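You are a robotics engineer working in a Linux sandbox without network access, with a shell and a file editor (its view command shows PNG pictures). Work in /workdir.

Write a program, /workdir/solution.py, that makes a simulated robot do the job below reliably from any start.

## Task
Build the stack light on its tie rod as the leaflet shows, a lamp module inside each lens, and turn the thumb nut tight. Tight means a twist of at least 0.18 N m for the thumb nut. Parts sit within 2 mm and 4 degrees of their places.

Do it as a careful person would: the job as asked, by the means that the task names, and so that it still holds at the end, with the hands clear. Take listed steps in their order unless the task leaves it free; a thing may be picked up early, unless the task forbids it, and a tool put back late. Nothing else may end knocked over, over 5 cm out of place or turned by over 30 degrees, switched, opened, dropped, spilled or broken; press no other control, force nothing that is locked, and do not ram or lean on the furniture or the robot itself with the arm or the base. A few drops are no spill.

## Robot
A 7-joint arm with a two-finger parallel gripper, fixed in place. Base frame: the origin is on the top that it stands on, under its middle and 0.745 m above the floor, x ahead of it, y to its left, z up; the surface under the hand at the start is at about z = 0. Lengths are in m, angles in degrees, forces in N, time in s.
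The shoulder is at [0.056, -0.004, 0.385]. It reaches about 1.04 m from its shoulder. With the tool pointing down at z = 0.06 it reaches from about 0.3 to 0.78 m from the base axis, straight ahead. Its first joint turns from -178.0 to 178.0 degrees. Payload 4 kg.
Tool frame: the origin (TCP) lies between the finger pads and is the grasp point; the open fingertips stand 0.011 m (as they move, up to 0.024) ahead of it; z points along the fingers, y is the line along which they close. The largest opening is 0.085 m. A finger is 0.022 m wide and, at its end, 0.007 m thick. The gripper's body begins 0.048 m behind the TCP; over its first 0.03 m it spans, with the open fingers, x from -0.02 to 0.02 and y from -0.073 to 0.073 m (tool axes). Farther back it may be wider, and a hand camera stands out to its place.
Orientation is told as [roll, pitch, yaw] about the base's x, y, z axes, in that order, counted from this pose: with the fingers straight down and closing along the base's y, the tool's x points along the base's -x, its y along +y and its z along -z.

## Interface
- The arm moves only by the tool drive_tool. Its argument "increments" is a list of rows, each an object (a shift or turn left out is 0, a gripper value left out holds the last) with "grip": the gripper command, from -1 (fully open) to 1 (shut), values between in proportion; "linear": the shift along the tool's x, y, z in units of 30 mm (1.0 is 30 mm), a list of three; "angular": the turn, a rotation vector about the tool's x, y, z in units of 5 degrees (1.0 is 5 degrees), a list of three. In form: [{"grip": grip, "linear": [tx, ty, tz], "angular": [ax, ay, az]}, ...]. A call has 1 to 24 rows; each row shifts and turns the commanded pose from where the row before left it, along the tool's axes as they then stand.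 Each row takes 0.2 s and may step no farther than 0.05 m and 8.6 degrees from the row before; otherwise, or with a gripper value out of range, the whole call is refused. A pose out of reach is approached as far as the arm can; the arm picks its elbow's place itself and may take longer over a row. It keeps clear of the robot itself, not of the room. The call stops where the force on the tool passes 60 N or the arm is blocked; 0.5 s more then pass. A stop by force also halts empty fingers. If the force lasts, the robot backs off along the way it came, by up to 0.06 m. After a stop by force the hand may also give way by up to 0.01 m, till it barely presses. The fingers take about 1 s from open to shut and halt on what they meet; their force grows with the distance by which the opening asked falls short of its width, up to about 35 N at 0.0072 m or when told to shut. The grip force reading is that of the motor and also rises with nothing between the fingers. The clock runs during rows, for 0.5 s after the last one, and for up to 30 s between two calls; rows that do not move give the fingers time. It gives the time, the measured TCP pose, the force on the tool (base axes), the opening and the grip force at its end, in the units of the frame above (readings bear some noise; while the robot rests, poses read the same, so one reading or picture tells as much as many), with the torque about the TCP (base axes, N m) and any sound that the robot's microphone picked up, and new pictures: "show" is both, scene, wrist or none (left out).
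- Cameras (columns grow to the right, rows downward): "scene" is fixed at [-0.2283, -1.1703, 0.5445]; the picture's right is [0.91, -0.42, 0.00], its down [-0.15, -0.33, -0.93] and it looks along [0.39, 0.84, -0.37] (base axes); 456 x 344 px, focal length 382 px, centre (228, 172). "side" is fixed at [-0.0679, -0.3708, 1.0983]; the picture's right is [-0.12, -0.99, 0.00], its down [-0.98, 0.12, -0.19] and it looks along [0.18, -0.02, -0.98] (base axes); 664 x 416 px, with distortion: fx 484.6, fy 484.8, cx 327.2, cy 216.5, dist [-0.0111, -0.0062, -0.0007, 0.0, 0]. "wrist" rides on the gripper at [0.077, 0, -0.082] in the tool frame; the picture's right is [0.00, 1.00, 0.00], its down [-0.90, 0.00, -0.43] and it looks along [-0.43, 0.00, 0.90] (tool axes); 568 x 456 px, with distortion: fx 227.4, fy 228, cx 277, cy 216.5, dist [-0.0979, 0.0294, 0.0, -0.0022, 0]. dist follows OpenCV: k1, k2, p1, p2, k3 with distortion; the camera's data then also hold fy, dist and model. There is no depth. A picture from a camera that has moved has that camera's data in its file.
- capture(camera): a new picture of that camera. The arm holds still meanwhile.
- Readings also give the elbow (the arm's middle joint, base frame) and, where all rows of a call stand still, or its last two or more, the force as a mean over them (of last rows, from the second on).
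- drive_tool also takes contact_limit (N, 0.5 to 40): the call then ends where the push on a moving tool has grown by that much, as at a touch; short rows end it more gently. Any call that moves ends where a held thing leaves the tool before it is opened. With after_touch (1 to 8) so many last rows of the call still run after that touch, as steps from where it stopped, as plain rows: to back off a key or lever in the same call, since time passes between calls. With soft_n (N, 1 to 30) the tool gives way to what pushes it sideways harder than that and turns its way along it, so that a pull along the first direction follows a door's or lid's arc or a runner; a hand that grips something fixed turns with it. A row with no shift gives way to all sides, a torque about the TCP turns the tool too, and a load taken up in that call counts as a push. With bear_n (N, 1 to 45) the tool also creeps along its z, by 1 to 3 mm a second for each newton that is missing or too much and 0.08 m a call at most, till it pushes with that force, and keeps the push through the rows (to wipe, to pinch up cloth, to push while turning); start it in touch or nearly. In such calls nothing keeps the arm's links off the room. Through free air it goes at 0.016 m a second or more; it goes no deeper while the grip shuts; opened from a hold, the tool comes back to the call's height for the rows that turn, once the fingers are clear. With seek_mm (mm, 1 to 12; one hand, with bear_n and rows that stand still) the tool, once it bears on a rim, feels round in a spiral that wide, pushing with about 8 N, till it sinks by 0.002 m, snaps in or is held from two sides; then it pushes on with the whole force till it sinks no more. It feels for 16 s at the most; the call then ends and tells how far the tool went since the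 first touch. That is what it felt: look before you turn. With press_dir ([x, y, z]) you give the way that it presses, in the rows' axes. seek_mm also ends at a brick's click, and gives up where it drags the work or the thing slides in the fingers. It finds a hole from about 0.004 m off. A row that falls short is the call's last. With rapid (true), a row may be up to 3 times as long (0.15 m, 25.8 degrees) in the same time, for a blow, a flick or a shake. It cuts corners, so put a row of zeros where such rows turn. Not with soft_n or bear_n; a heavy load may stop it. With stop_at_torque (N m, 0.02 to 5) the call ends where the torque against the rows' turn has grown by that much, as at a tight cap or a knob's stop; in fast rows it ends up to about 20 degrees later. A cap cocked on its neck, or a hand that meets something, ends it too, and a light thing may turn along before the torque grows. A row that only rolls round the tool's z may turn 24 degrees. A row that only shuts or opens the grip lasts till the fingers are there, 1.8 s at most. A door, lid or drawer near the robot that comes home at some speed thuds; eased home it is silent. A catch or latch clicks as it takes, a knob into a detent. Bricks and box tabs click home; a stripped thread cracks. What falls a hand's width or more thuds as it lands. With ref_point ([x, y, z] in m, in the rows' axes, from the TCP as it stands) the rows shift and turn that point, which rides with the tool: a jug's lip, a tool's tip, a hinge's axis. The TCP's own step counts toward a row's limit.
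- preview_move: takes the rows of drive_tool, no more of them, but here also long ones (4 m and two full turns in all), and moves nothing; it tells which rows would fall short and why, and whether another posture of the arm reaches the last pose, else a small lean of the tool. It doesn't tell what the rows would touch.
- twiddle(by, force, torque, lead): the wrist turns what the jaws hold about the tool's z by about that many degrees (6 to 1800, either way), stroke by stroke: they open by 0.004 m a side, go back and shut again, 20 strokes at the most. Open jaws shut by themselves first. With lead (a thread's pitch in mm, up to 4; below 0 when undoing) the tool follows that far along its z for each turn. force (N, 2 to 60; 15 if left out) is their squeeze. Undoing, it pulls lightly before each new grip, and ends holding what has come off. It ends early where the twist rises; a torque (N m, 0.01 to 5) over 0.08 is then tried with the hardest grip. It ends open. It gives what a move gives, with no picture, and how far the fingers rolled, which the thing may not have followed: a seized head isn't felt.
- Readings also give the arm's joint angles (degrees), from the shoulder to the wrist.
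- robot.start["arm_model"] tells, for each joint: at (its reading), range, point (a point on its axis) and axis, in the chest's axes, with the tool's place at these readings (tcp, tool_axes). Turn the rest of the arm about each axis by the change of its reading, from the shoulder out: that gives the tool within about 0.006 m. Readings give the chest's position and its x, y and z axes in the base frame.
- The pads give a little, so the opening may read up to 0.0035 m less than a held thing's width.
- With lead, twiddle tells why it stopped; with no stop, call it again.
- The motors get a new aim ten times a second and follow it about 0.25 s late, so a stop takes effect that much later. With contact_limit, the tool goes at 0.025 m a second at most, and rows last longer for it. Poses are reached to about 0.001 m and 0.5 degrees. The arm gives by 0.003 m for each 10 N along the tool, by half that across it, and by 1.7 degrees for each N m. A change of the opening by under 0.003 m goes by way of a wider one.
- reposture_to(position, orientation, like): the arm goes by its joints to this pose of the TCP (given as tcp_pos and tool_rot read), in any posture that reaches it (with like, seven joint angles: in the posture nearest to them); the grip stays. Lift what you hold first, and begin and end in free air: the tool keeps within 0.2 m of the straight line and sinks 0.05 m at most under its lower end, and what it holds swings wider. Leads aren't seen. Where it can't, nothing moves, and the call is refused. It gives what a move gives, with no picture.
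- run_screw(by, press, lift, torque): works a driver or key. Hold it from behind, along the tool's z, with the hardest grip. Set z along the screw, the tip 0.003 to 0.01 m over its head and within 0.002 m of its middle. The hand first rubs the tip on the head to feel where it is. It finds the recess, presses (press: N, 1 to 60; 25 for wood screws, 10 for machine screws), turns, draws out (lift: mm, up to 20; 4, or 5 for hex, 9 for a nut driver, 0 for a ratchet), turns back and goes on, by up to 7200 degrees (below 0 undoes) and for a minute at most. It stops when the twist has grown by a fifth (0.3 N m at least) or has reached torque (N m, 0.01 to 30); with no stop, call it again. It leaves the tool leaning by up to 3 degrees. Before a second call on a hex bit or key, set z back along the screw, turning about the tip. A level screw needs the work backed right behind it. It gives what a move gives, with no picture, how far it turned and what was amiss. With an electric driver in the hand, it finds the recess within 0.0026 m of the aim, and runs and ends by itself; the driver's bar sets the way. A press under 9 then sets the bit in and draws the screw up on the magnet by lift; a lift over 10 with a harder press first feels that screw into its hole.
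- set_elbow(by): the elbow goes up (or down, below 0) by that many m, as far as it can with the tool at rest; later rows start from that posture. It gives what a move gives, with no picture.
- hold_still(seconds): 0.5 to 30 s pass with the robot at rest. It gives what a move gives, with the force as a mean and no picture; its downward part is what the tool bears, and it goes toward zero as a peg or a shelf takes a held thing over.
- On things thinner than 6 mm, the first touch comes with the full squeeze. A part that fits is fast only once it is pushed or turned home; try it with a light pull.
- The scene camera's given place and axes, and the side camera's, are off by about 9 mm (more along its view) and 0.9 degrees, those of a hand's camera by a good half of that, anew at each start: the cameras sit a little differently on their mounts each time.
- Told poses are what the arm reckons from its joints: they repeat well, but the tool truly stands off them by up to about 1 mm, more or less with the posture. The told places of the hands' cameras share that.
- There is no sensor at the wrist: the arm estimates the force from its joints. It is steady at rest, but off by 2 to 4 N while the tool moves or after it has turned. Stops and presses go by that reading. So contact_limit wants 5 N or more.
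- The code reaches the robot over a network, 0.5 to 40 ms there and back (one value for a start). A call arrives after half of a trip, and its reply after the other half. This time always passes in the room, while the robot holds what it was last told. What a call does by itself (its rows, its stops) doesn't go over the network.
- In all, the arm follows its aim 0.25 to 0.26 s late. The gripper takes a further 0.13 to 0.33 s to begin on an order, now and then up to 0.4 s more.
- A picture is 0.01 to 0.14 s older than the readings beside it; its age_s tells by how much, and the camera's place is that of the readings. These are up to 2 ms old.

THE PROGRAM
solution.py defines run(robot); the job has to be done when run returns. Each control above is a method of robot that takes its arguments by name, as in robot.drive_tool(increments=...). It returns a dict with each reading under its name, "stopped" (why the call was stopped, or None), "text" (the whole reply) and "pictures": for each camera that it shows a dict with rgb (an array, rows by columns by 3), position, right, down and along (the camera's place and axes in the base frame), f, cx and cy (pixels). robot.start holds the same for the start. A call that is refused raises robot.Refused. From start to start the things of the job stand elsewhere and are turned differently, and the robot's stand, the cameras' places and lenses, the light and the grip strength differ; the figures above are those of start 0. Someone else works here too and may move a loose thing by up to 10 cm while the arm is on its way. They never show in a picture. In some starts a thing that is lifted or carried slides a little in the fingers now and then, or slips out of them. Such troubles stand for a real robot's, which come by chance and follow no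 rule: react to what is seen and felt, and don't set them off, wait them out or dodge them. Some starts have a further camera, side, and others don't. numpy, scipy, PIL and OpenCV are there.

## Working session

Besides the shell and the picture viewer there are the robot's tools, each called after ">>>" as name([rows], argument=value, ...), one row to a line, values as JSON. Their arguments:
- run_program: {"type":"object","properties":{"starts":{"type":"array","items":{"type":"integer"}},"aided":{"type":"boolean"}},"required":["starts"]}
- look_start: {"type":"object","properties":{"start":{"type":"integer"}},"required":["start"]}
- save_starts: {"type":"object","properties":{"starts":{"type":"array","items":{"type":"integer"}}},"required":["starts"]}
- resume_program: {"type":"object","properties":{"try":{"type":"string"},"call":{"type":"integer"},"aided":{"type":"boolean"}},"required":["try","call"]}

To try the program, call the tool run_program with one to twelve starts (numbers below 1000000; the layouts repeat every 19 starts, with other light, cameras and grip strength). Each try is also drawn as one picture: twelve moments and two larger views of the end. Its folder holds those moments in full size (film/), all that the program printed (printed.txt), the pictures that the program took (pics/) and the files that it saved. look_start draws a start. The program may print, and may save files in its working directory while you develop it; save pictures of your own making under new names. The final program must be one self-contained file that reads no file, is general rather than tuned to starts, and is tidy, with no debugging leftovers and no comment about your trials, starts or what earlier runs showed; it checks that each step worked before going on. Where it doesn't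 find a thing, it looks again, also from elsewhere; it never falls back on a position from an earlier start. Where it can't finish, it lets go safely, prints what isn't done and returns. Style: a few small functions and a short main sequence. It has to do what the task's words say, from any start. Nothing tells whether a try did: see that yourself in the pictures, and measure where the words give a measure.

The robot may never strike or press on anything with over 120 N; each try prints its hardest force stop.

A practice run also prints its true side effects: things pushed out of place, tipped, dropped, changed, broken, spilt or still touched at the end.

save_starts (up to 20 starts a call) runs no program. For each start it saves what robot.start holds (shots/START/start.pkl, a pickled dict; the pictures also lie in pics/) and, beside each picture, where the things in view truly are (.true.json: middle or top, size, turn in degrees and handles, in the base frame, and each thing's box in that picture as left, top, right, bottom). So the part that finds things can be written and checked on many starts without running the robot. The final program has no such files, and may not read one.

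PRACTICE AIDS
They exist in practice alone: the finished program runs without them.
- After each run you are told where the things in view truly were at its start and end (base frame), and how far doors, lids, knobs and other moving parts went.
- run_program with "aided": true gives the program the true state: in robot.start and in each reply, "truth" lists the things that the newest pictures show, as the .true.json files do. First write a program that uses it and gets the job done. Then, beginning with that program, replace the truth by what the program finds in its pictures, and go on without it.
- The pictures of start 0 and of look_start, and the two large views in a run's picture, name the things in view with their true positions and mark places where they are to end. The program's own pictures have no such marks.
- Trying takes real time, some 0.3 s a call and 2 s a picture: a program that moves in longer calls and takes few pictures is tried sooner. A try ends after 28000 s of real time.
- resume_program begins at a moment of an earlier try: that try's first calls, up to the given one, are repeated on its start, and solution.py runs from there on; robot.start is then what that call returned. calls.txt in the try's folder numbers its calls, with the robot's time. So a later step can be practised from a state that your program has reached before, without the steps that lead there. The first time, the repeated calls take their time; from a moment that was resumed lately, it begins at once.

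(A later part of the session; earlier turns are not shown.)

```bash
cd /workdir && cat dev/job.py && cat dev/final.sh dev/build.sh
```

```text
# ---- The bench, and where the hand fits

CELL = 0.004
GRID = np.dstack(np.mgrid[-0.5:1.1:CELL, -1.1:1.1:CELL, 0:1])
LEVELS = np.array([0, 0.01, 0.023, 0.036, 0.055, 0.08, 0.11, 0.15, 0.2, 0.25, 0.3])
AMPLE, HOPELESS = 0.012, -0.15  # the clearance that is enough, and the merit under which no grip is tried
LIFT = 0.0025  # how far the pads stay above a held part's underside


class Bench:
    """What the hand camera has shown: the rod, the loose parts, and how high anything else may stand."""

    def __init__(self, robot):
        self.robot, self.mount, self.rod, self.rod_axes = robot, np.zeros(6), None, None
        self.todo, self.parts, self.tried, self.fallen = list(STACK), [], [], set()
        self.heights = np.where(near(GRID, SHOULDER, 0.38), 0.11, 1.0)

    def view(self):
        return View(self.robot.capture(camera="wrist")["pictures"]["wrist"], self.mount)

    def axes_for(self, kind):
        """The hand's attitude at the rod: upright for the nut, else leaning so that the rod passes the palm."""
        return attitude(np.arctan2(*(self.rod - SHOULDER)[1::-1]), 0) if kind is NUT else self.rod_axes

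    def forget(self, spot):
        self.parts = [part for part in self.parts if not near(part[1], spot)]

    def may_have_landed(self, kind, spot):
        """Whether such a part has been lost from the fingers and this spot was bare before."""
        taken = any(near(spot, s) and k.upright is not kind.upright for k, s in self.parts)
        return kind.upright in self.fallen and not taken and not self.heights[near(GRID, spot, CELL)].any()

    def learn(self, view):
        """Takes in a view: where it shows bare bench nothing stands in the way, and its parts go on the list."""
        bare, plate = ndimage.binary_erosion(view.masks["bench"]), near(GRID, self.rod, 0.068)
        for level in LEVELS:
            seen = view.at(bare, GRID + level * UP) > 0.99
            self.heights[seen & (self.heights > level)] = level
        loose = {kind for kind, _ in self.todo}
        for agreement, kind, spot in view.find(sum((k.tumbled() for k in loose & self.fallen), list(loose)), least=0.3):
            least = 0.3 + 0.2 * kind.lies() if self.may_have_landed(kind, spot) else 0.5 + 0.3 * kind.lies()
            if agreement > least and near(spot, self.rod, 0.6) and not near(spot, self.rod, 0.05):
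                self.forget(spot)
                self.parts.append((kind, spot))
                self.heights[near(GRID, spot, kind.radius + np.where(plate, 0.004, 0.014))] = 0
        self.heights[plate & (self.heights > 0)] = LEVELS[1]

    def room(self, target):
        """For each level and cell, the distance to the nearest thing that stands higher, the target aside."""
        heights, rod = self.heights, (BASE.radius, ROD_TIP, self.rod)
        for radius, height, spot in [(k.radius, k.height, s) for k, s in self.parts] + [rod]:
            if target is None or not near(spot, target):
                heights = np.maximum(heights, height * near(GRID, spot, radius + CELL / 2))
        return CELL * np.array([cv2.distanceTransform(np.uint8(heights <= level), cv2.DIST_L2, 5) for level in LEVELS])


def hand_points(width):
    """Points that fill the hand and wrist at this opening, in the tool's axes."""
    boxes = [(-0.011, 0.011, width / 2 + 0.008, 0.006, 0.022), (-0.011, 0.011, width / 2 + 0.015, -0.024, 0.006),
             (-0.014, 0.014, width / 2 + 0.034, -0.048, -0.024),
             (-0.02, 0.02, 0.073, -0.1, -0.048), (-0.056, 0.097, 0.02, -0.12, -0.08),
             (-0.048, 0.08, 0.05, -0.25, -0.1), (-0.07, 0.07, 0.08, -0.38, -0.25)]
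    return np.vstack([np.stack(np.meshgrid(*(np.linspace(a, b, int((b - a) / 0.012) + 2) for a, b in
                                             [(x0, x1), (-y, y), (z0, z1)])), axis=-1).reshape(-1, 3)
                      for x0, x1, y, z0, z1 in boxes])


OPEN_HAND = hand_points(WIDE)


def above(pos):
    return np.r_[pos[:2], TRAVEL_Z]


def hold_point(width, axes):
    """From the middle of a held part's underside to the TCP. The pads' lowest point is on the part's axis."""
    return LIFT * UP - axes @ [-0.011 * np.sign(axes[2, 0].round(1)), 0, fingertip(width)]


def headings(kind, lean):
    """The headings from which a part can be gripped."""
    if not kind.lies():
        return np.radians(np.arange(0, 360, 5)) if lean or kind.up is UP else []
    heading = np.arctan2(kind.up[1], kind.up[0])
    return heading + np.radians([0, 90, 180, 270])


def rights(kind, heading, lean):
    """Whether a lying part, gripped so, comes upright when the hand tips as it does in set_down."""
    along = kind.up @ attitude(heading, 0)[:, 0] * (-1 if lean else 1)
    return along > 0.5 or (along < -0.5 and kind.upright not in (COVER, NUT))


def clearance(room, hand, pos, axes):
    """The least gap between the hand and the things around it, less a toll for each point that clashes."""
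    points = pos + hand @ axes.T
    cells = np.clip(np.round((points - GRID[0, 0])[:, :2] / CELL).astype(int), 0, np.array(GRID.shape[:2]) - 1)
    gaps = np.minimum(room[np.searchsorted(LEVELS[1:], points[:, 2]), cells[:, 0], cells[:, 1]], AMPLE)
    in_stand = (abs(pos + OPEN_HAND @ axes.T - STAND_MIDDLE) < STAND_HALF).all(axis=1)
    return gaps.min() - 0.001 * (gaps == 0).sum() - 0.003 * in_stand.sum()


def cramp(pos, axes):
    """How awkward a pose is: the wrist nearly straight, or the elbow high on the side of the robot's post."""
    bearing, stoop = posture(above(pos), axes)[:2]
    return 1 - min(abs(posture(pos, axes)[5]), 35) / 35 + (bearing > 65 and stoop < 33)


def approach(arm, bench, kind, spot, lean):
    """The merit of the best attitude for holding a part at this spot, and that attitude."""
    room, hand, options = bench.room(spot), hand_points(2 * kind.radius + PLAY), [(-np.inf, None)]
    handy_swing = to_polar(arm.pos, arm.axes)[3] if lean > 0 else 0.8 * (lean < 0)
    for heading in headings(kind, lean):
        axes = attitude(heading, lean)
        pos = spot + hold_point(kind.width(axes), axes)
        if all(in_reach(p, axes) for p in np.linspace(pos, above(pos), 3)):
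            detour = abs(to_polar(pos, axes)[3] - handy_swing)
            repeats = sum(near(spot, s) and axes[:, 1] @ a[:, 1] > 0.95 for s, a in bench.tried)
            regrips = kind.lies() and not rights(kind, heading, lean)
            toll = 0.002 * detour + 0.004 * (cramp(pos, axes) + repeats) + 0.011 * regrips
            options.append((clearance(room, hand, pos, axes) - toll, axes))
    return max(options, key=lambda option: option[0])


# ---- The job

def look_around(arm, bench, centre):
    """Yields views from a ring of places over the bench."""
    for angle, swing in [(45, 1), (None, 1.2), (135, 1), (180, 1), (-135, -1), (-45, -1), (None, -1.2)]:
        spot = centre if angle is None else centre + 0.17 * attitude(arm.free_bearing + np.radians(angle), 0)[:, 0]
        poses = [(above(spot), attitude(heading, LEAN)) for heading in np.radians(np.arange(0, 360, 10))]
        poses = [pose for pose in poses if in_reach(*pose)]
        if poses and arm.travel(*min(poses, key=lambda pose: abs(to_polar(*pose)[3] - swing))):
            yield bench.view()


def find_base(arm, bench):
    """Looks down from high up, turning farther and farther, until the base shows."""
    views = []
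    for bearing in np.clip(arm.free_bearing + np.radians([0, 30, 60, -30, -60, -100, 100]), -2.3, 1.7):
        pose = from_polar(bearing, 0.33, 0.455, 0, 0)
        if not arm.reposture(*pose):
            arm.sweep(to_polar(*pose))
        views.append(bench.view())
        for _, _, bench.rod in views[-1].find([BASE]):
            arm.free_bearing = np.arctan2(*(bench.rod - SHOULDER)[1::-1])
            return views
    raise Setback("the base with the tie rod is nowhere to be seen")


def measure_rod(bench, view):
    agreement, _, spot = view.fit(BASE, bench.rod)
    print('rod', np.round(spot * 1000, 1), agreement, view.bloat)  #DEV
    if agreement > 0.35:
        bench.rod = spot


def survey(arm, bench):
    """Maps the bench, calibrates the camera and settles the attitude in which parts go onto the rod."""
    views = find_base(arm, bench)
    views += look_around(arm, bench, bench.rod)
    calibrate(views, bench.mount)
    bench.rod = np.median([spot for view in views for _, _, spot in view.find([BASE])], axis=0)
    print('rod', np.round(bench.rod * 1000, 1))  #DEV
    for view in views:
        bench.learn(view)
    axes = bench.rod_axes = approach(arm, bench, SPACER, bench.rod + BASE.height * UP, LEAN)[1]
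    pos = bench.rod + hold_point(2 * SPACER.radius, axes)
    arm.travel(above(pos), axes)
    for height in (0.18, 0.11):
        arm.feel(pos + height * UP, 0.02)
        views.append(bench.view())
    calibrate(views, bench.mount)
    for view in views[-2:]:
        measure_rod(bench, view)


def choose(arm, bench, wanted, wanted_lean):
    """The handiest part of the wanted kind: how it lies, its spot, and the hand's lean and axes for it."""
    views = look_around(arm, bench, bench.rod)
    while not any(kind.upright is wanted for kind, _ in bench.parts):
        arm.grip(WIDE)
        view = next(views, None)
        if view is None:
            raise Setback(f"no {wanted.name} is to be seen")
        bench.learn(view)
    options = [(*approach(arm, bench, kind, spot, lean), kind, spot, lean)
               for kind, spot in bench.parts if kind.upright is wanted for lean in (LEAN, 0)]
    merit, axes, kind, spot, lean = max(options, key=lambda o: o[0] + 0.011 * (o[2] is wanted and o[4] == wanted_lean))
    print('plan', kind.name, np.round(spot * 1000, 1), kind.up.round(1), round(lean, 1), merit)  #DEV
    if merit < HOPELESS:
        bench.forget(spot)
        raise Setback(f"the {kind.name} is out of reach")
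    return kind, spot, axes


def go_over(arm, pos, axes):
    if not arm.travel(above(pos), axes):
        raise Setback("the arm was held up on its way")


def pick(arm, bench, wanted, lean):
    """Grips a part on the bench; gives how it lies and the middle of its underside in the tool's axes."""
    for _ in range(6):
        kind, spot, axes = choose(arm, bench, wanted, lean)
        hold = hold_point(kind.width(axes), axes)
        settled = arm.stands_over(spot + hold, axes, 0.3)
        go_over(arm, spot + hold, axes)
        if settled:
            break
        view = bench.view()
        if view.confirm(kind, spot) is None:
            bench.forget(spot)
        bench.learn(view)
    else:
        raise Setback(f"the {kind.name} does not stay in one place")
    bench.tried.append((spot, axes))
    arm.grip(2 * kind.radius + PLAY)
    arm.line(spot + hold + 0.055 * UP)
    view = bench.view()
    print('close', kind.name, np.round(view.fit(kind, spot)[2] * 1000, 1), view.fit(kind, spot)[0].round(2), view.bloat.round(2))  #DEV
    bench.forget(spot)
    spot = view.confirm(kind, spot)
    if spot is None:
        raise Setback(f"the {kind.name} is not where it was")
    arm.line(spot + hold + 0.048 * UP)
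    arm.feel(spot + hold, 0.005)
    if arm.pos[2] > hold[2] + 0.005:
        raise Setback(f"the hand met something beside the {kind.name}")
    arm.grip(kind.width(axes) - SQUEEZE)
    if not arm.holds():
        raise Setback(f"the fingers missed the {kind.name}")
    return kind, axes.T @ (spot - arm.true_pos) * [1, 0, 1]


def free_spots(bench):
    """Spots around the rod with the most bare bench about them."""
    room = np.where(near(GRID, bench.rod, 0.25) & ~near(GRID, SHOULDER, 0.33), bench.room(None)[0], 0)[::12, ::12]
    return GRID[::12, ::12][room >= min(0.06, 0.8 * room.max())]


def set_down(arm, bench, kind):
    """Stands the held part on a free patch of the bench. A tumbled one is turned toward upright on the way."""
    width, lean = kind.width(arm.axes), to_polar(arm.pos, arm.axes)[4].round(1)
    load = (kind.shell - hold_point(width, arm.axes)) @ arm.axes
    if kind.up is not UP:
        lean = BACK_LEAN if lean > 0 else LEAN
    options = [(*approach(arm, bench, kind.upright, spot, lean), spot) for spot in free_spots(bench)]
    _, axes, spot = max(options, key=lambda option: option[0])
    print('set down', kind.name, spot, lean, _)  #DEV
    if axes is None:
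        raise Setback(f"there is no room to put the {kind.name} down")
    lowest = (np.vstack([load, hand_points(width)]) @ axes[2]).min()
    pos = spot - np.r_[(load @ axes.T).mean(axis=0)[:2], lowest - 0.001]
    go_over(arm, pos, axes)
    if arm.line(pos + 0.04 * UP):
        arm.feel(pos, 0.005)
    arm.grip(width + PLAY)
    bench.parts.append((kind.upright, spot))


def fetch(arm, bench, wanted, lean):
    """Takes a part upright at this lean, after moving or turning it where it lies badly; gives the grasp."""
    for _ in range(5):
        kind, grasp = pick(arm, bench, wanted, lean)
        if kind is wanted and abs(to_polar(arm.pos, arm.axes)[4] - lean) < 0.1:
            return grasp
        set_down(arm, bench, kind)
    raise Setback(f"the {wanted.name} cannot be taken upright")


def check_held(arm, bench, kind, grasp):  #DEV
    view = bench.view()  #DEV
    nominal = arm.true_pos + arm.true_axes @ grasp  #DEV
    agreement, _, spot = view.fit(kind, nominal)  #DEV
    A = attitude(to_polar(arm.pos, arm.axes)[[0, 3]].sum(), 0).T * [[1], [-1], [-1]]  #DEV
    print('held', kind.name, np.round(A @ (spot - nominal) * 1000, 1), round(agreement, 2), round(view.bloat, 2), 'TRUE', [(np.round(A @ (t['centre'] - nominal - kind.middle) * 1000).tolist(), t['tilt']) for t in arm.robot.truth or [] if t['name'] == kind.name and np.linalg.norm(t['centre'] - nominal) < 0.03])  #DEV


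def slide_on(arm, bench, kind, seat):
    """Fetches a part and lowers it over the rod until it rests at about its seat. The nut is started on its thread."""
    grasp, axes = fetch(arm, bench, kind, 0 if kind is NUT else LEAN), bench.axes_for(kind)
    pos = bench.rod - axes @ grasp
    go_over(arm, pos, axes)
    arm.line(pos + (ROD_TIP + 0.02) * UP, 0.02)
    check_held(arm, bench, kind, grasp)  #DEV
    for again in range(3):
        if again:
            arm.seek(grasp)
            pos[:2] = arm.pos[:2]
        if arm.pos[2] < pos[2] + seat + 0.01 or arm.feel(pos + (seat + 0.01) * UP, 0.01, force=14):
            arm.feel(pos + (seat - 0.004) * UP, force=10)
        gap = arm.true_pos[2] - pos[2] - seat
        print('SEAT', kind.name, round(gap * 1000, 1), arm.opening)  #DEV
        if not arm.holds():
            raise Setback(f"the {kind.name} slipped out of the fingers")
        if gap < 0.0015:
            break
        check_held(arm, bench, kind, grasp)  #DEV
    if gap > 0.01:
        raise Setback(f"the {kind.name} does not go down to its seat")
    if kind is NUT:
        arm.roll(-150, arm.pos[2], bear_n=8)


def press_home(arm, bench, kind, seat):
    """Presses on the stack with a fingertip on each side of the rod; gives how far the part's top stands too high."""
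    axes, width = bench.axes_for(kind), 2 * kind.radius - PLAY
    pos = bench.rod + (seat + kind.height - LIFT) * UP + hold_point(width, axes)
    arm.grip(2 * kind.radius + PLAY)
    if not arm.stands_over(pos, axes, 0.02):
        go_over(arm, pos, axes)
    arm.feel(pos + 0.012 * UP, 0.01, force=14)
    arm.grip(width)
    arm.feel(pos - 0.01 * UP)
    gap = arm.true_pos[2] - pos[2]
    print('PRESS', kind.name, round(gap * 1000, 1))  #DEV
    arm.feel(arm.pos - 0.04 * axes[:, 2], 0.01, force=14)
    return gap


def wind_back(arm):
    """Goes round the nut with open fingers for a new stroke."""
    arm.grip(2 * NUT.radius + PLAY)
    arm.roll(90, NUT_DOWN + hold_point(2 * NUT.radius, arm.axes)[2])


def tighten(arm, bench):
    """Turns the nut until the twist is high enough, nips it up, and tells whether it is down on the cover."""
    arm.grip(2 * NUT.radius + PLAY)
    arm.feel(bench.rod + NUT_DOWN * UP + hold_point(2 * NUT.radius, arm.axes), 0.005)
    for _ in range(18):
        wind_back(arm)
        arm.note(arm.robot.twiddle(by=180, force=35, torque=TIGHT + 0.07, lead=1.0))
        why = arm.reply["stopped"] or ""
        if why: print('twiddle', _, why, arm.pos[2])  #DEV
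        if "nothing" in why:
            return False
        tight = "torque asked" in why or any(float(twist) > TIGHT for twist in re.findall(r"([\d.]+) N m", why))
        if tight:
            break
    wind_back(arm)
    arm.grip(0)
    arm.roll(70 if "torque asked" in why else 0, arm.pos[2], steps=24)
    down = press_home(arm, bench, NUT, NUT_DOWN) < PROUD
    if down and not tight:
        print(f"Not confirmed: the thumb nut is down, but the pads slipped before the twist read {TIGHT} N m")
    return down


def take_off(arm, bench, kind, height):
    """Takes a part that sits badly off the rod again."""
    pos = bench.rod + height * UP + hold_point(2 * kind.radius, arm.axes)
    arm.grip(WIDE)
    arm.feel(pos + (kind.height + 0.012) * UP, 0.01)
    arm.feel(pos, 0.005)
    arm.grip(2 * kind.radius - SQUEEZE)
    attempt(3, empty_hand, arm, bench, kind)


def empty_hand(arm, bench, kind):
    """Puts down what the hand still holds, and looks from above for what has fallen."""
    bench.fallen.add(kind)
    if arm.holds() and arm.feel(above(arm.pos), 0.01, force=25):
        set_down(arm, bench, kind)
    arm.grip(2 * kind.radius + PLAY)
    arm.rise()
    arm.grip(WIDE)
    bench.learn(bench.view())


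def attempt(tries, step, arm, *details):
    """Runs a step until it goes through, and tells whether it did."""
    for _ in range(tries):
        try:
            step(arm, *details)
            return True
        except (Setback, arm.robot.Refused) as setback:
            print("Setback:", setback)
    return False


def assemble(arm, bench, kind, seat):
    """Puts a part on the rod and makes sure by touch that it is in its place."""
    if not attempt(1, slide_on, arm, bench, kind, seat):
        attempt(3, empty_hand, arm, bench, kind)
    gap = press_home(arm, bench, kind, seat)
    if not -0.004 < gap < PROUD or (kind is NUT and not tighten(arm, bench)):
        if gap > -0.008:
            take_off(arm, bench, kind, seat + gap)
        raise Setback(f"the {kind.name} is not in its place")


def run(robot):
    arm, bench = Arm(robot), Bench(robot)
    if attempt(2, survey, arm, bench):
        while bench.todo and attempt(8, assemble, arm, bench, *bench.todo[0]):
            bench.todo.pop(0)
    attempt(2, Arm.rise, arm)
    if bench.todo:
        print("Not done: still to be fitted are", ", ".join(kind.name for kind, _ in bench.todo))
#!/bin/bash
cd /workdir; cat dev/motion.py dev/vision.py dev/job.py | grep -v '#DEV$' | python3 -c "import sys,re; sys.stdout.write(re.sub(r'\n{4,}','\n\n\n',sys.stdin.read()))" > solution.py
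python3 dev/undef.py
#!/bin/bash
cd /workdir; cat dev/motion.py dev/vision.py dev/job.py dev/spy.py > solution.py
python3 dev/undef.py
```

```bash
cd /workdir && cat dev/motion.py && cat dev/res_nut2.py && cat dev/res_nut4.py && cat dev/nut2.py
```

```text
"""Builds the stack light on its tie rod and turns the thumb nut tight.

The hand camera maps the bench. Each part is gripped with the hand leaning, so that the rod passes the palm,
lowered over the rod by feel, and checked with a press of the fingertips. Lengths are in metres.
"""
import copy
import re

import cv2
import numpy as np
from scipy import ndimage
from scipy.optimize import least_squares
from scipy.spatial.transform import Rotation

# ---- The arm

UP = np.array([0.0, 0.0, 1.0])
TOOL_DOWN = np.diag([-1.0, 1.0, -1.0])
SHOULDER = np.array([0.06, 0.0, 0.385])
UPPER_ARM, FOREARM, HAND = 0.4208, 0.3143, 0.3095
STAND_MIDDLE, STAND_HALF = [-0.01, 0.045, 0], [0.135, 0.17, 0.1]  # the box around the robot's own stand
POST = np.array([-0.09, 0.17])  # the upright on that stand
WIDE = 0.085  # the largest opening
PLAY = 0.014  # how much wider than a part the fingers open
SQUEEZE = 0.008  # how much narrower than a part they are told to shut
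LEAN, BACK_LEAN = np.radians([50, -40])
TRAVEL_Z = 0.30


class Setback(Exception):
    """A step did not work out."""


def wrap(angle):
    return (angle + np.pi) % (2 * np.pi) - np.pi


def attitude(heading, lean):
    """Tool axes with the fingers swung by lean toward heading, the camera on top."""
    return Rotation.from_euler("ZY", [heading, -lean]).as_matrix() @ np.diag([1.0, -1.0, -1.0])


def to_polar(pos, axes):
    """The wrist's bearing and radius, the TCP's height, the hand's heading from that bearing, and its lean."""
    wrist = pos - HAND * axes[:, 2] - SHOULDER
    bearing = np.arctan2(wrist[1], wrist[0])
    heading = np.arctan2(axes[0, 1], -axes[1, 1])
    lean = np.arctan2(axes[2, 0], -axes[2, 2])
    return np.array([bearing, np.hypot(*wrist[:2]), pos[2], wrap(heading - bearing), lean])


def from_polar(bearing, radius, height, swing, lean):
    axes = attitude(bearing + swing, lean)
    wrist = SHOULDER[:2] + [radius * np.cos(bearing), radius * np.sin(bearing)]
    return np.r_[wrist + HAND * axes[:2, 2], height], axes


def posture(pos, axes):
    """Joint angles in degrees that reach a pose with the elbow up."""
    bearing, radius, _, _, lean = to_polar(pos, axes)
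    height = pos[2] + HAND * np.cos(lean) - SHOULDER[2]
    bend = np.arccos(np.clip((radius**2 + height**2 - UPPER_ARM**2 - FOREARM**2) / (2 * UPPER_ARM * FOREARM), -1, 1))
    stoop = np.arctan2(radius, height) - np.arctan2(FOREARM * np.sin(bend), UPPER_ARM + FOREARM * np.cos(bend))
    side = 1 if lean < 0.1 and stoop + bend < np.pi - lean else -1
    m = side * Rotation.from_euler("ZY", [bearing, stoop + bend]).as_matrix().T @ axes
    return np.degrees([bearing, stoop, 0, bend, -np.arctan2(m[1, 2], m[0, 2]),
                       side * np.arccos(np.clip(side * m[2, 2], -1, 1)), np.arctan2(m[2, 1], m[2, 0])])


def in_reach(pos, axes):
    """Whether the arm takes this pose away from its joint limits, its wrist's dead centre and the post."""
    joints = abs(posture(pos, axes))
    wrist = pos - HAND * axes[:, 2]
    links = np.vstack([np.linspace(SHOULDER, wrist, 12), np.linspace(wrist, pos, 6)])
    within_limits = (joints < [150, 110, 1, 138, 177, 110, 172]).all() and joints[3] > 25
    wrist_bent = joints[5] > 14 or axes[2, 0] < 0.1
    return within_limits and wrist_bent and np.linalg.norm(links[:, :2] - POST, axis=1).min() > 0.125


def fingertip(width):
    """How far the fingertips stand ahead of the TCP at this opening."""
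    return np.sqrt(0.05715**2 - (width / 2 - 0.0055)**2) - 0.033


class Arm:
    """Moves by absolute poses; pos and axes are the commanded pose, true_pos and true_axes the measured one."""

    def __init__(self, robot):
        self.robot, self.asked_opening = robot, WIDE
        self.note(robot.start)
        self.free_bearing = to_polar(self.pos, self.axes)[0]

    def note(self, reply, pose=None):
        self.reply, self.opening = reply, reply["opening"]
        self.true_pos = np.array(reply["tcp_pos"])
        self.true_axes = Rotation.from_euler("xyz", reply["tool_rot"], degrees=True).as_matrix() @ TOOL_DOWN
        arrived = pose is not None and not reply["stopped"] and np.linalg.norm(pose[0] - self.true_pos) < 0.008
        self.pos, self.axes = pose if arrived else (self.true_pos, self.true_axes)
        return arrived

    def follow(self, poses, **options):
        """Drives through the poses and tells whether it got to the last one."""
        rows = []
        for (pos, axes), (next_pos, next_axes) in zip([(self.pos, self.axes)] + poses, poses):
            turn = Rotation.from_matrix(axes.T @ next_axes).as_rotvec(degrees=True)
            rows.append({"linear": (axes.T @ (next_pos - pos) / 0.03).tolist(), "angular": (turn / 5).tolist()})
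        return all(self.note(self.robot.drive_tool(increments=rows[i:i + 24], **options), poses[i:i + 24][-1])
                   for i in range(0, len(rows), 24))

    def line(self, goal, step=0.035, **options):
        """Goes straight to goal without turning."""
        begin, axes, length = self.pos, self.axes, np.linalg.norm(goal - self.pos)
        arrived = self.follow([(pos, axes) for pos in np.linspace(begin, goal, int(length / step) + 2)[1:]], **options)
        if not arrived and options and length > 0:
            way = (goal - begin) / length
            self.pos, self.axes = begin + way * (way @ (self.true_pos - begin)), axes
        return arrived

    def feel(self, goal, step=0.002, force=8):
        """Goes slowly toward goal and stops at a touch."""
        return self.line(goal, step, contact_limit=force)

    def seek(self, point):
        """Bears down and feels round until the held part sinks, then straightens the hand about point."""
        axes = self.axes
        self.note(self.robot.drive_tool(increments=[{}] * 2, bear_n=8, seek_mm=5, press_dir=(-axes[2]).tolist()))
        self.follow([(self.pos + (self.axes - axes) @ point + 0.001 * UP, axes)])

    def roll(self, swing, height, steps=13, **options):
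        """Turns the upright hand on the spot until it heads that many degrees from the arm's bearing."""
        bearing, _, _, begin, _ = to_polar(self.pos, self.axes)
        headings = bearing + np.linspace(begin, np.radians(swing), steps)
        self.follow([(np.r_[self.pos[:2], height], attitude(heading, 0)) for heading in headings], **options)

    def rise(self):
        return self.pos[2] > TRAVEL_Z - 0.005 or self.line(np.r_[self.pos[:2], TRAVEL_Z])

    def reposture(self, pos, axes):
        angles = Rotation.from_matrix(axes @ TOOL_DOWN).as_euler("xyz", degrees=True)
        try:
            return self.note(self.robot.reposture_to(position=pos.tolist(), orientation=angles.tolist(),
                                                     like=posture(pos, axes).tolist()), (pos, axes))
        except self.robot.Refused:
            return False

    def sweep(self, end):
        """Goes evenly to a polar pose, setting the elbow upright on the way."""
        begin = to_polar(self.pos, self.axes)
        for stop in np.linspace(begin, end, int(abs(end - begin)[3] / 0.7) + 2)[1:]:
            bearing, radius, height, swing, lean = stop - begin
            way = np.linalg.norm([bearing * max(begin[1], stop[1]), radius, height])
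            way += HAND * (max(abs(bearing + swing), abs(swing)) + 1.3 * abs(lean))
            arrived = self.follow([from_polar(*p) for p in np.linspace(begin, stop, int(way / 0.04) + 2)[1:]])
            if self.reply["stopped"] or not (self.reposture(*from_polar(*stop)) or arrived):
                return False
            begin = stop
        return True

    def travel(self, pos, axes):
        """Crosses the bench to a high pose. The hand changes sides or lean tucked in, facing free room."""
        arrived = self.rise()
        begin, end = to_polar(self.pos, self.axes), to_polar(pos, axes)
        stops = [end]
        if abs(begin[4] - end[4]) > 0.1 or (end[4] > 0.1 and begin[3] * end[3] < -0.01):
            stops[:0] = [np.array([self.free_bearing, max(0.3, 0.25 - HAND * np.sin(lean)), TRAVEL_Z, 0, lean])
                         for lean in ([begin[4], end[4]] if abs(begin[4] - end[4]) > 0.1 else [end[4]])]
        return arrived and all(self.sweep(stop) for stop in stops)

    def grip(self, width):
        self.asked_opening = width
        order = float(np.clip(1 - 2 * width / WIDE, -1, 1))
        self.note(self.robot.drive_tool(increments=[{"grip": order}]), (self.pos, self.axes))

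    def holds(self):
        return abs(self.opening - self.asked_opening - SQUEEZE) < 0.004

    def stands_over(self, pos, axes, turn):
        return np.linalg.norm((pos - self.pos)[:2]) < 0.012 and np.allclose(axes, self.axes, atol=turn)


def run(robot):
    arm = Arm(robot)
    def yaw(tag):
        r = robot.capture(camera='wrist'); print('YAW', tag, [t['yaw'] for t in r.get('truth') or [] if 'nut' in t['name']], arm.reply['stopped'] or '')
    def show(tag):
        r = arm.reply; print('  ', tag, r['torque'], r['contact_force'], r['opening'], r['gripper_force'], r['tcp_pos'], r['stopped'] or '')
    wind_back(arm); yaw('start')
    for steps in (48, 24, 12, 9, 9, 24):
        arm.grip(0); show('gripped'); arm.roll(-90 if steps < 20 else 0, arm.pos[2], steps=steps); show('turned'); wind_back(arm); yaw(steps)
    for force in (60, 60):
        arm.note(robot.twiddle(by=180, force=force, torque=1.0, lead=0)); print(arm.reply['text'][-500:]); wind_back(arm); yaw('twiddle')


def run(robot):
    arm = Arm(robot)
    def yaw():
        r = robot.capture(camera='wrist'); return 2060 + (226 - [t['yaw'] for t in r.get('truth') or [] if 'nut' in t['name']][0]) % 360
    arm.grip(0.038); z = NUT_DOWN + hold_point(2 * NUT.radius, arm.axes)[2]
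    def series(tag, shut, sign):
        d = []
        for k in range(14):
            arm.grip(shut); t0 = arm.reply['torque'][2]; arm.roll(sign * (60 - 10 * k), z, steps=4); t1 = arm.reply['torque'][2]
            arm.grip(0.04); d.append((t0 - arm.reply['torque'][2], t1 - arm.reply['torque'][2]))
        print(tag, sign, np.mean(d, 0).round(3), np.std(d, 0).round(3), yaw())
    arm.roll(70, z)
    for _ in range(2): series('free', 0.032, 1); series('free', 0.032, -1)
    for _ in range(2): arm.roll(-70, z); arm.grip(0); arm.roll(70, z, steps=20); arm.grip(0.04)
    for _ in range(2): series('loose', 0, 1); series('loose', 0, -1)
    arm.grip(0); arm.roll(-80, z); arm.grip(0.04); arm.roll(90, z); print(yaw())
    arm.grip(0); arm.roll(-70, z, steps=24, stop_at_torque=0.2); print({k: v for k, v in arm.reply.items() if k not in ('pictures', 'truth', 'text')}); print(yaw())
import sys,glob,re,pickle
for pat in sys.argv[1:]:
  for run in sorted(glob.glob(f'runs/{pat}*'),key=lambda r:int(r.split('start')[1])):
    t=open(run+'/printed.txt').read(); R=re.findall(r"'fingers rolled': '([-\d.]+)'",t)
    if not R: continue
    S=pickle.load(open(run+'/shots.pkl','rb'))
    Y=[q['yaw'] for p in S for q in p['truth'] or [] if 'nut' in q['name'] and q['centre'][2]>.2]
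    print(run,'grip',max(map(int,re.findall(r' g(\d+) q',t))),'rolled',sum(map(float,R)),Y[:1],[2160+(Y[0]-y)%360 for y in Y[1:]], 'hard' if 'too hard' in t else '')
```

```bash
cd /workdir && cat dev/gauge.py; ls runs | grep -E '^03[78]|^04'; cat runs/038*/printed.txt | cut -c1-200 | head -50; grep -h GAUGE runs/037*/printed.txt | head -40
```

```text
_press = press_home
def press_home(arm, bench, kind, seat):
    if seat == NUT_DOWN:
        def yaw():
            bench.view(); return [t['yaw'] for t in arm.robot.truth or [] if 'nut' in t['name']]
        wind_back(arm); print('GAUGE start', yaw())
        for k in range(6):
            arm.grip(0); t0 = arm.robot.hold_still(seconds=1.0)['torque'][2]
            arm.roll(75 - 15 * k, arm.pos[2], steps=6); t1 = [arm.reply['torque'][2]] + [arm.robot.hold_still(seconds=0.5)['torque'][2] for _ in range(3)]
            arm.grip(2 * NUT.radius + PLAY); t2 = [arm.reply['torque'][2]] + [arm.robot.hold_still(seconds=0.5)['torque'][2] for _ in range(3)]
            print('GAUGE', k, t0, t1, t2, round(np.mean(t1) - np.mean(t2), 3), yaw())
    return _press(arm, bench, kind, seat)
037_start1
037_start10
037_start11
037_start16
037_start17
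037_start2
037_start30
037_start34
037_start4
037_start5
037_start6
037_start8
038_start34
040_start2
040_start34
040_start4
040_start47
040_start5
040_start54
040_start56
040_start6
041_start4
042_start4
YAW start [-113.0] 
   gripped [-0.13, 0.19, -0.09] [-1.2, 1.2, 1.6] 0.0252 22.7 [0.4851, 0.1958, 0.2489] 
   turned [0.21, 0.05, 0.01] [-0.5, -2.6, 0.2] 0.026 22.6 [0.4847, 0.1956, 0.249] 
YAW 48 [-122.0] 
   gripped [0.17, -0.03, 0.01] [-0.2, 1.0, -0.8] 0.026 23.0 [0.4852, 0.1953, 0.2493] 
   turned [-0.03, 0.19, 0.1] [0.3, -0.3, -0.1] 0.026 22.5 [0.4853, 0.1959, 0.2488] 
YAW 24 [-124.0] 
   gripped [-0.04, 0.1, 0.15] [-0.5, 1.2, -0.3] 0.026 23.1 [0.485, 0.1957, 0.2492] 
   turned [-0.02, 0.26, 0.21] [0.8, -2.8, -0.7] 0.026 22.7 [0.4853, 0.1953, 0.2478] 
YAW 12 [-125.0] 
   gripped [0.15, 0.27, 0.05] [0.9, 1.2, 1.1] 0.026 23.0 [0.4851, 0.1956, 0.2498] 
   turned [-0.02, 0.36, 0.2] [-0.7, -0.4, -0.3] 0.026 22.7 [0.4845, 0.1968, 0.2479] 
YAW 9 [-127.0] 
   gripped [-0.17, 0.31, -0.01] [-1.3, 0.4, 1.3] 0.026 23.2 [0.4854, 0.1955, 0.2498] 
   turned [0.38, 0.27, 0.1] [-0.2, 3.3, -4.4] 0.026 22.8 [0.4845, 0.1966, 0.2478] 
YAW 9 [-129.0] 
   gripped [0.06, -0.09, 0.09] [-0.9, 1.8, -0.4] 0.026 22.3 [0.485, 0.1957, 0.2494] 
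   turned [0.15, 0.25, 0.27] [1.1, -0.2, -0.2] 0.0256 22.6 [0.4854, 0.1959, 0.2489] 
YAW 24 [-131.0] 
t: 984.7
tcp_pos: [0.4827, 0.199, 0.2497]
tool_rot: [-0.2, -0.1, 115.3]
contact_force: [0.1, 0.1, 0.5]
mean force: [1.25, 0.17, -0.05]
torque: [0.1, 0.06, 0.05]
opening: 0.04
gripper_force: 0.0
joint angles: [32.5, 30.7, 11.2, 96.4, -7.2, 53.5, -83.3]
elbow: [0.2449, 0.1109, 0.746]
chest position: [-0.0001, -0.0, 0.3849]
chest axes: [[1.0, 0.0, 0.0], [0.0, 1.0, 0.0], [0.0, 0.0, 1.0]]
fingers rolled: 180.0
strokes: 2
YAW twiddle [-133.0] 
t: 999.2
tcp_pos: [0.4867, 0.1938, 0.2492]
tool_rot: [0.1, -0.2, 115.2]
contact_force: [-0.5, -0.6, 0.0]
mean force: [-0.44, -0.13, -0.11]
torque: [0.19, -0.1, -0.01]
opening: 0.0388
gripper_force: 0.1
joint angles: [32.1, 31.0, 12.0, 95.9, -7.9, 54.0, -82.0]
elbow: [0.2481, 0.111, 0.7452]
chest position: [-0.0001, -0.0, 0.3849]
chest axes: [[1.0, 0.0, 0.0], [0.0, 1.0, 0.0], [0.0, 0.0, 1.0]]
fingers rolled: 180.0
strokes: 2
YAW twiddle [-135.0] 
GAUGE start [82.0]
GAUGE 0 0.1 [0.29, 0.09, 0.06, -0.01] [0.05, 0.01, 0.04, 0.03] 0.075 [73.0]
GAUGE 1 0.22 [0.06, 0.0, 0.03, 0.0] [0.02, 0.03, 0.0, 0.01] 0.007 [72.0]
GAUGE 2 0.05 [0.26, 0.15, 0.15, 0.19] [0.01, 0.02, 0.03, 0.06] 0.158 [71.0]
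GAUGE 3 0.09 [0.33, 0.23, 0.25, 0.22] [0.09, 0.14, 0.11, 0.06] 0.158 [70.0]
GAUGE 4 0.09 [0.1, 0.02, 0.12, 0.07] [0.05, 0.07, 0.03, 0.07] 0.022 [70.0]
GAUGE 5 0.16 [0.3, 0.1, -0.06, 0.0] [0.24, 0.26, 0.23, 0.2] -0.147 [69.0]
GAUGE start [114.0]
GAUGE 0 0.15 [0.25, 0.15, 0.03, 0.1] [0.01, -0.02, -0.01, -0.04] 0.148 [109.0]
GAUGE 1 -0.08 [0.49, 0.19, 0.25, 0.29] [0.16, 0.16, 0.16, 0.16] 0.145 [96.0]
GAUGE 2 0.06 [0.19, 0.13, 0.23, 0.15] [0.15, 0.13, 0.21, 0.28] -0.017 [86.0]
GAUGE 3 0.09 [0.18, 0.23, 0.13, -0.04] [0.15, 0.11, 0.11, 0.05] 0.02 [86.0]
GAUGE 4 0.19 [0.46, 0.45, 0.1, 0.34] [0.13, 0.09, 0.15, 0.15] 0.208 [85.0]
GAUGE 5 0.23 [0.26, -0.03, 0.19, 0.1] [0.12, 0.22, 0.17, 0.14] -0.032 [84.0]
GAUGE start [-11.0]
GAUGE 0 0.01 [0.27, 0.12, 0.14, -0.04] [-0.08, -0.08, -0.1, -0.07] 0.205 [-16.0]
GAUGE 1 0.06 [0.37, 0.28, -0.09, 0.14] [-0.06, -0.07, -0.06, -0.07] 0.24 [-29.0]
GAUGE 2 0.06 [0.28, 0.24, 0.22, 0.17] [-0.02, -0.05, -0.03, -0.03] 0.26 [-40.0]
GAUGE 3 0.01 [0.05, -0.02, -0.09, -0.01] [0.05, -0.01, 0.0, 0.01] -0.03 [-41.0]
GAUGE 4 0.01 [0.56, -0.02, -0.04, 0.23] [-0.04, -0.02, -0.04, -0.02] 0.212 [-43.0]
GAUGE 5 0.13 [0.12, -0.02, -0.1, -0.07] [-0.13, -0.13, -0.11, -0.12] 0.105 [-44.0]
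GAUGE start [88.0]
GAUGE 0 -0.11 [0.23, 0.11, 0.14, 0.15] [0.04, 0.04, 0.02, 0.01] 0.13 [81.0]
GAUGE 1 -0.04 [0.2, 0.08, -0.19, -0.14] [-0.12, -0.08, -0.1, -0.05] 0.075 [70.0]
GAUGE 2 -0.09 [0.19, 0.02, 0.03, -0.01] [-0.01, 0.01, 0.02, 0.0] 0.052 [69.0]
GAUGE 3 -0.25 [0.38, 0.22, 0.23, 0.36] [-0.11, -0.13, -0.13, -0.14] 0.425 [68.0]
GAUGE 4 -0.02 [0.09, 0.01, 0.03, 0.22] [0.06, 0.05, 0.04, 0.1] 0.025 [68.0]
GAUGE 5 0.25 [0.41, 0.33, 0.13, 0.4] [0.0, 0.02, 0.07, 0.05] 0.282 [68.0]
GAUGE start [-10.0]
GAUGE 0 -0.08 [0.12, -0.02, -0.01, -0.16] [-0.18, -0.14, -0.16, -0.21] 0.155 [-25.0]
GAUGE 1 -0.11 [0.26, 0.22, -0.07, 0.1] [-0.08, -0.05, -0.01, 0.01] 0.16 [-39.0]
GAUGE 2 0.1 [0.37, 0.1, 0.26, 0.13] [-0.02, 0.0, 0.01, -0.03] 0.225 [-52.0]
GAUGE 3 0.1 [0.17, 0.14, 0.02, 0.15] [0.03, 0.04, -0.02, 0.03] 0.1 [-53.0]
GAUGE 4 0.01 [0.38, 0.08, 0.03, 0.07] [0.05, 0.1, 0.11, 0.1] 0.05 [-54.0]
GAUGE 5 0.13 [0.35, 0.19, -0.15, 0.12] [-0.05, -0.01, 0.01, 0.0] 0.14 [-54.0]
GAUGE start [11.0]
GAUGE 0 0.03 [0.16, 0.2, 0.17, 0.08] [0.02, 0.03, 0.07, 0.05] 0.11 [11.0]
GAUGE 1 0.02 [0.23, 0.18, 0.23, 0.19] [0.22, 0.18, 0.14, 0.13] 0.04 [10.0]
GAUGE 2 0.07 [0.11, 0.06, 0.1, 0.11] [0.16, 0.17, 0.18, 0.18] -0.077 [10.0]
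GAUGE 3 0.17 [0.19, 0.07, 0.11, 0.07] [0.12, 0.14, 0.14, 0.11] -0.018 [9.0]
```

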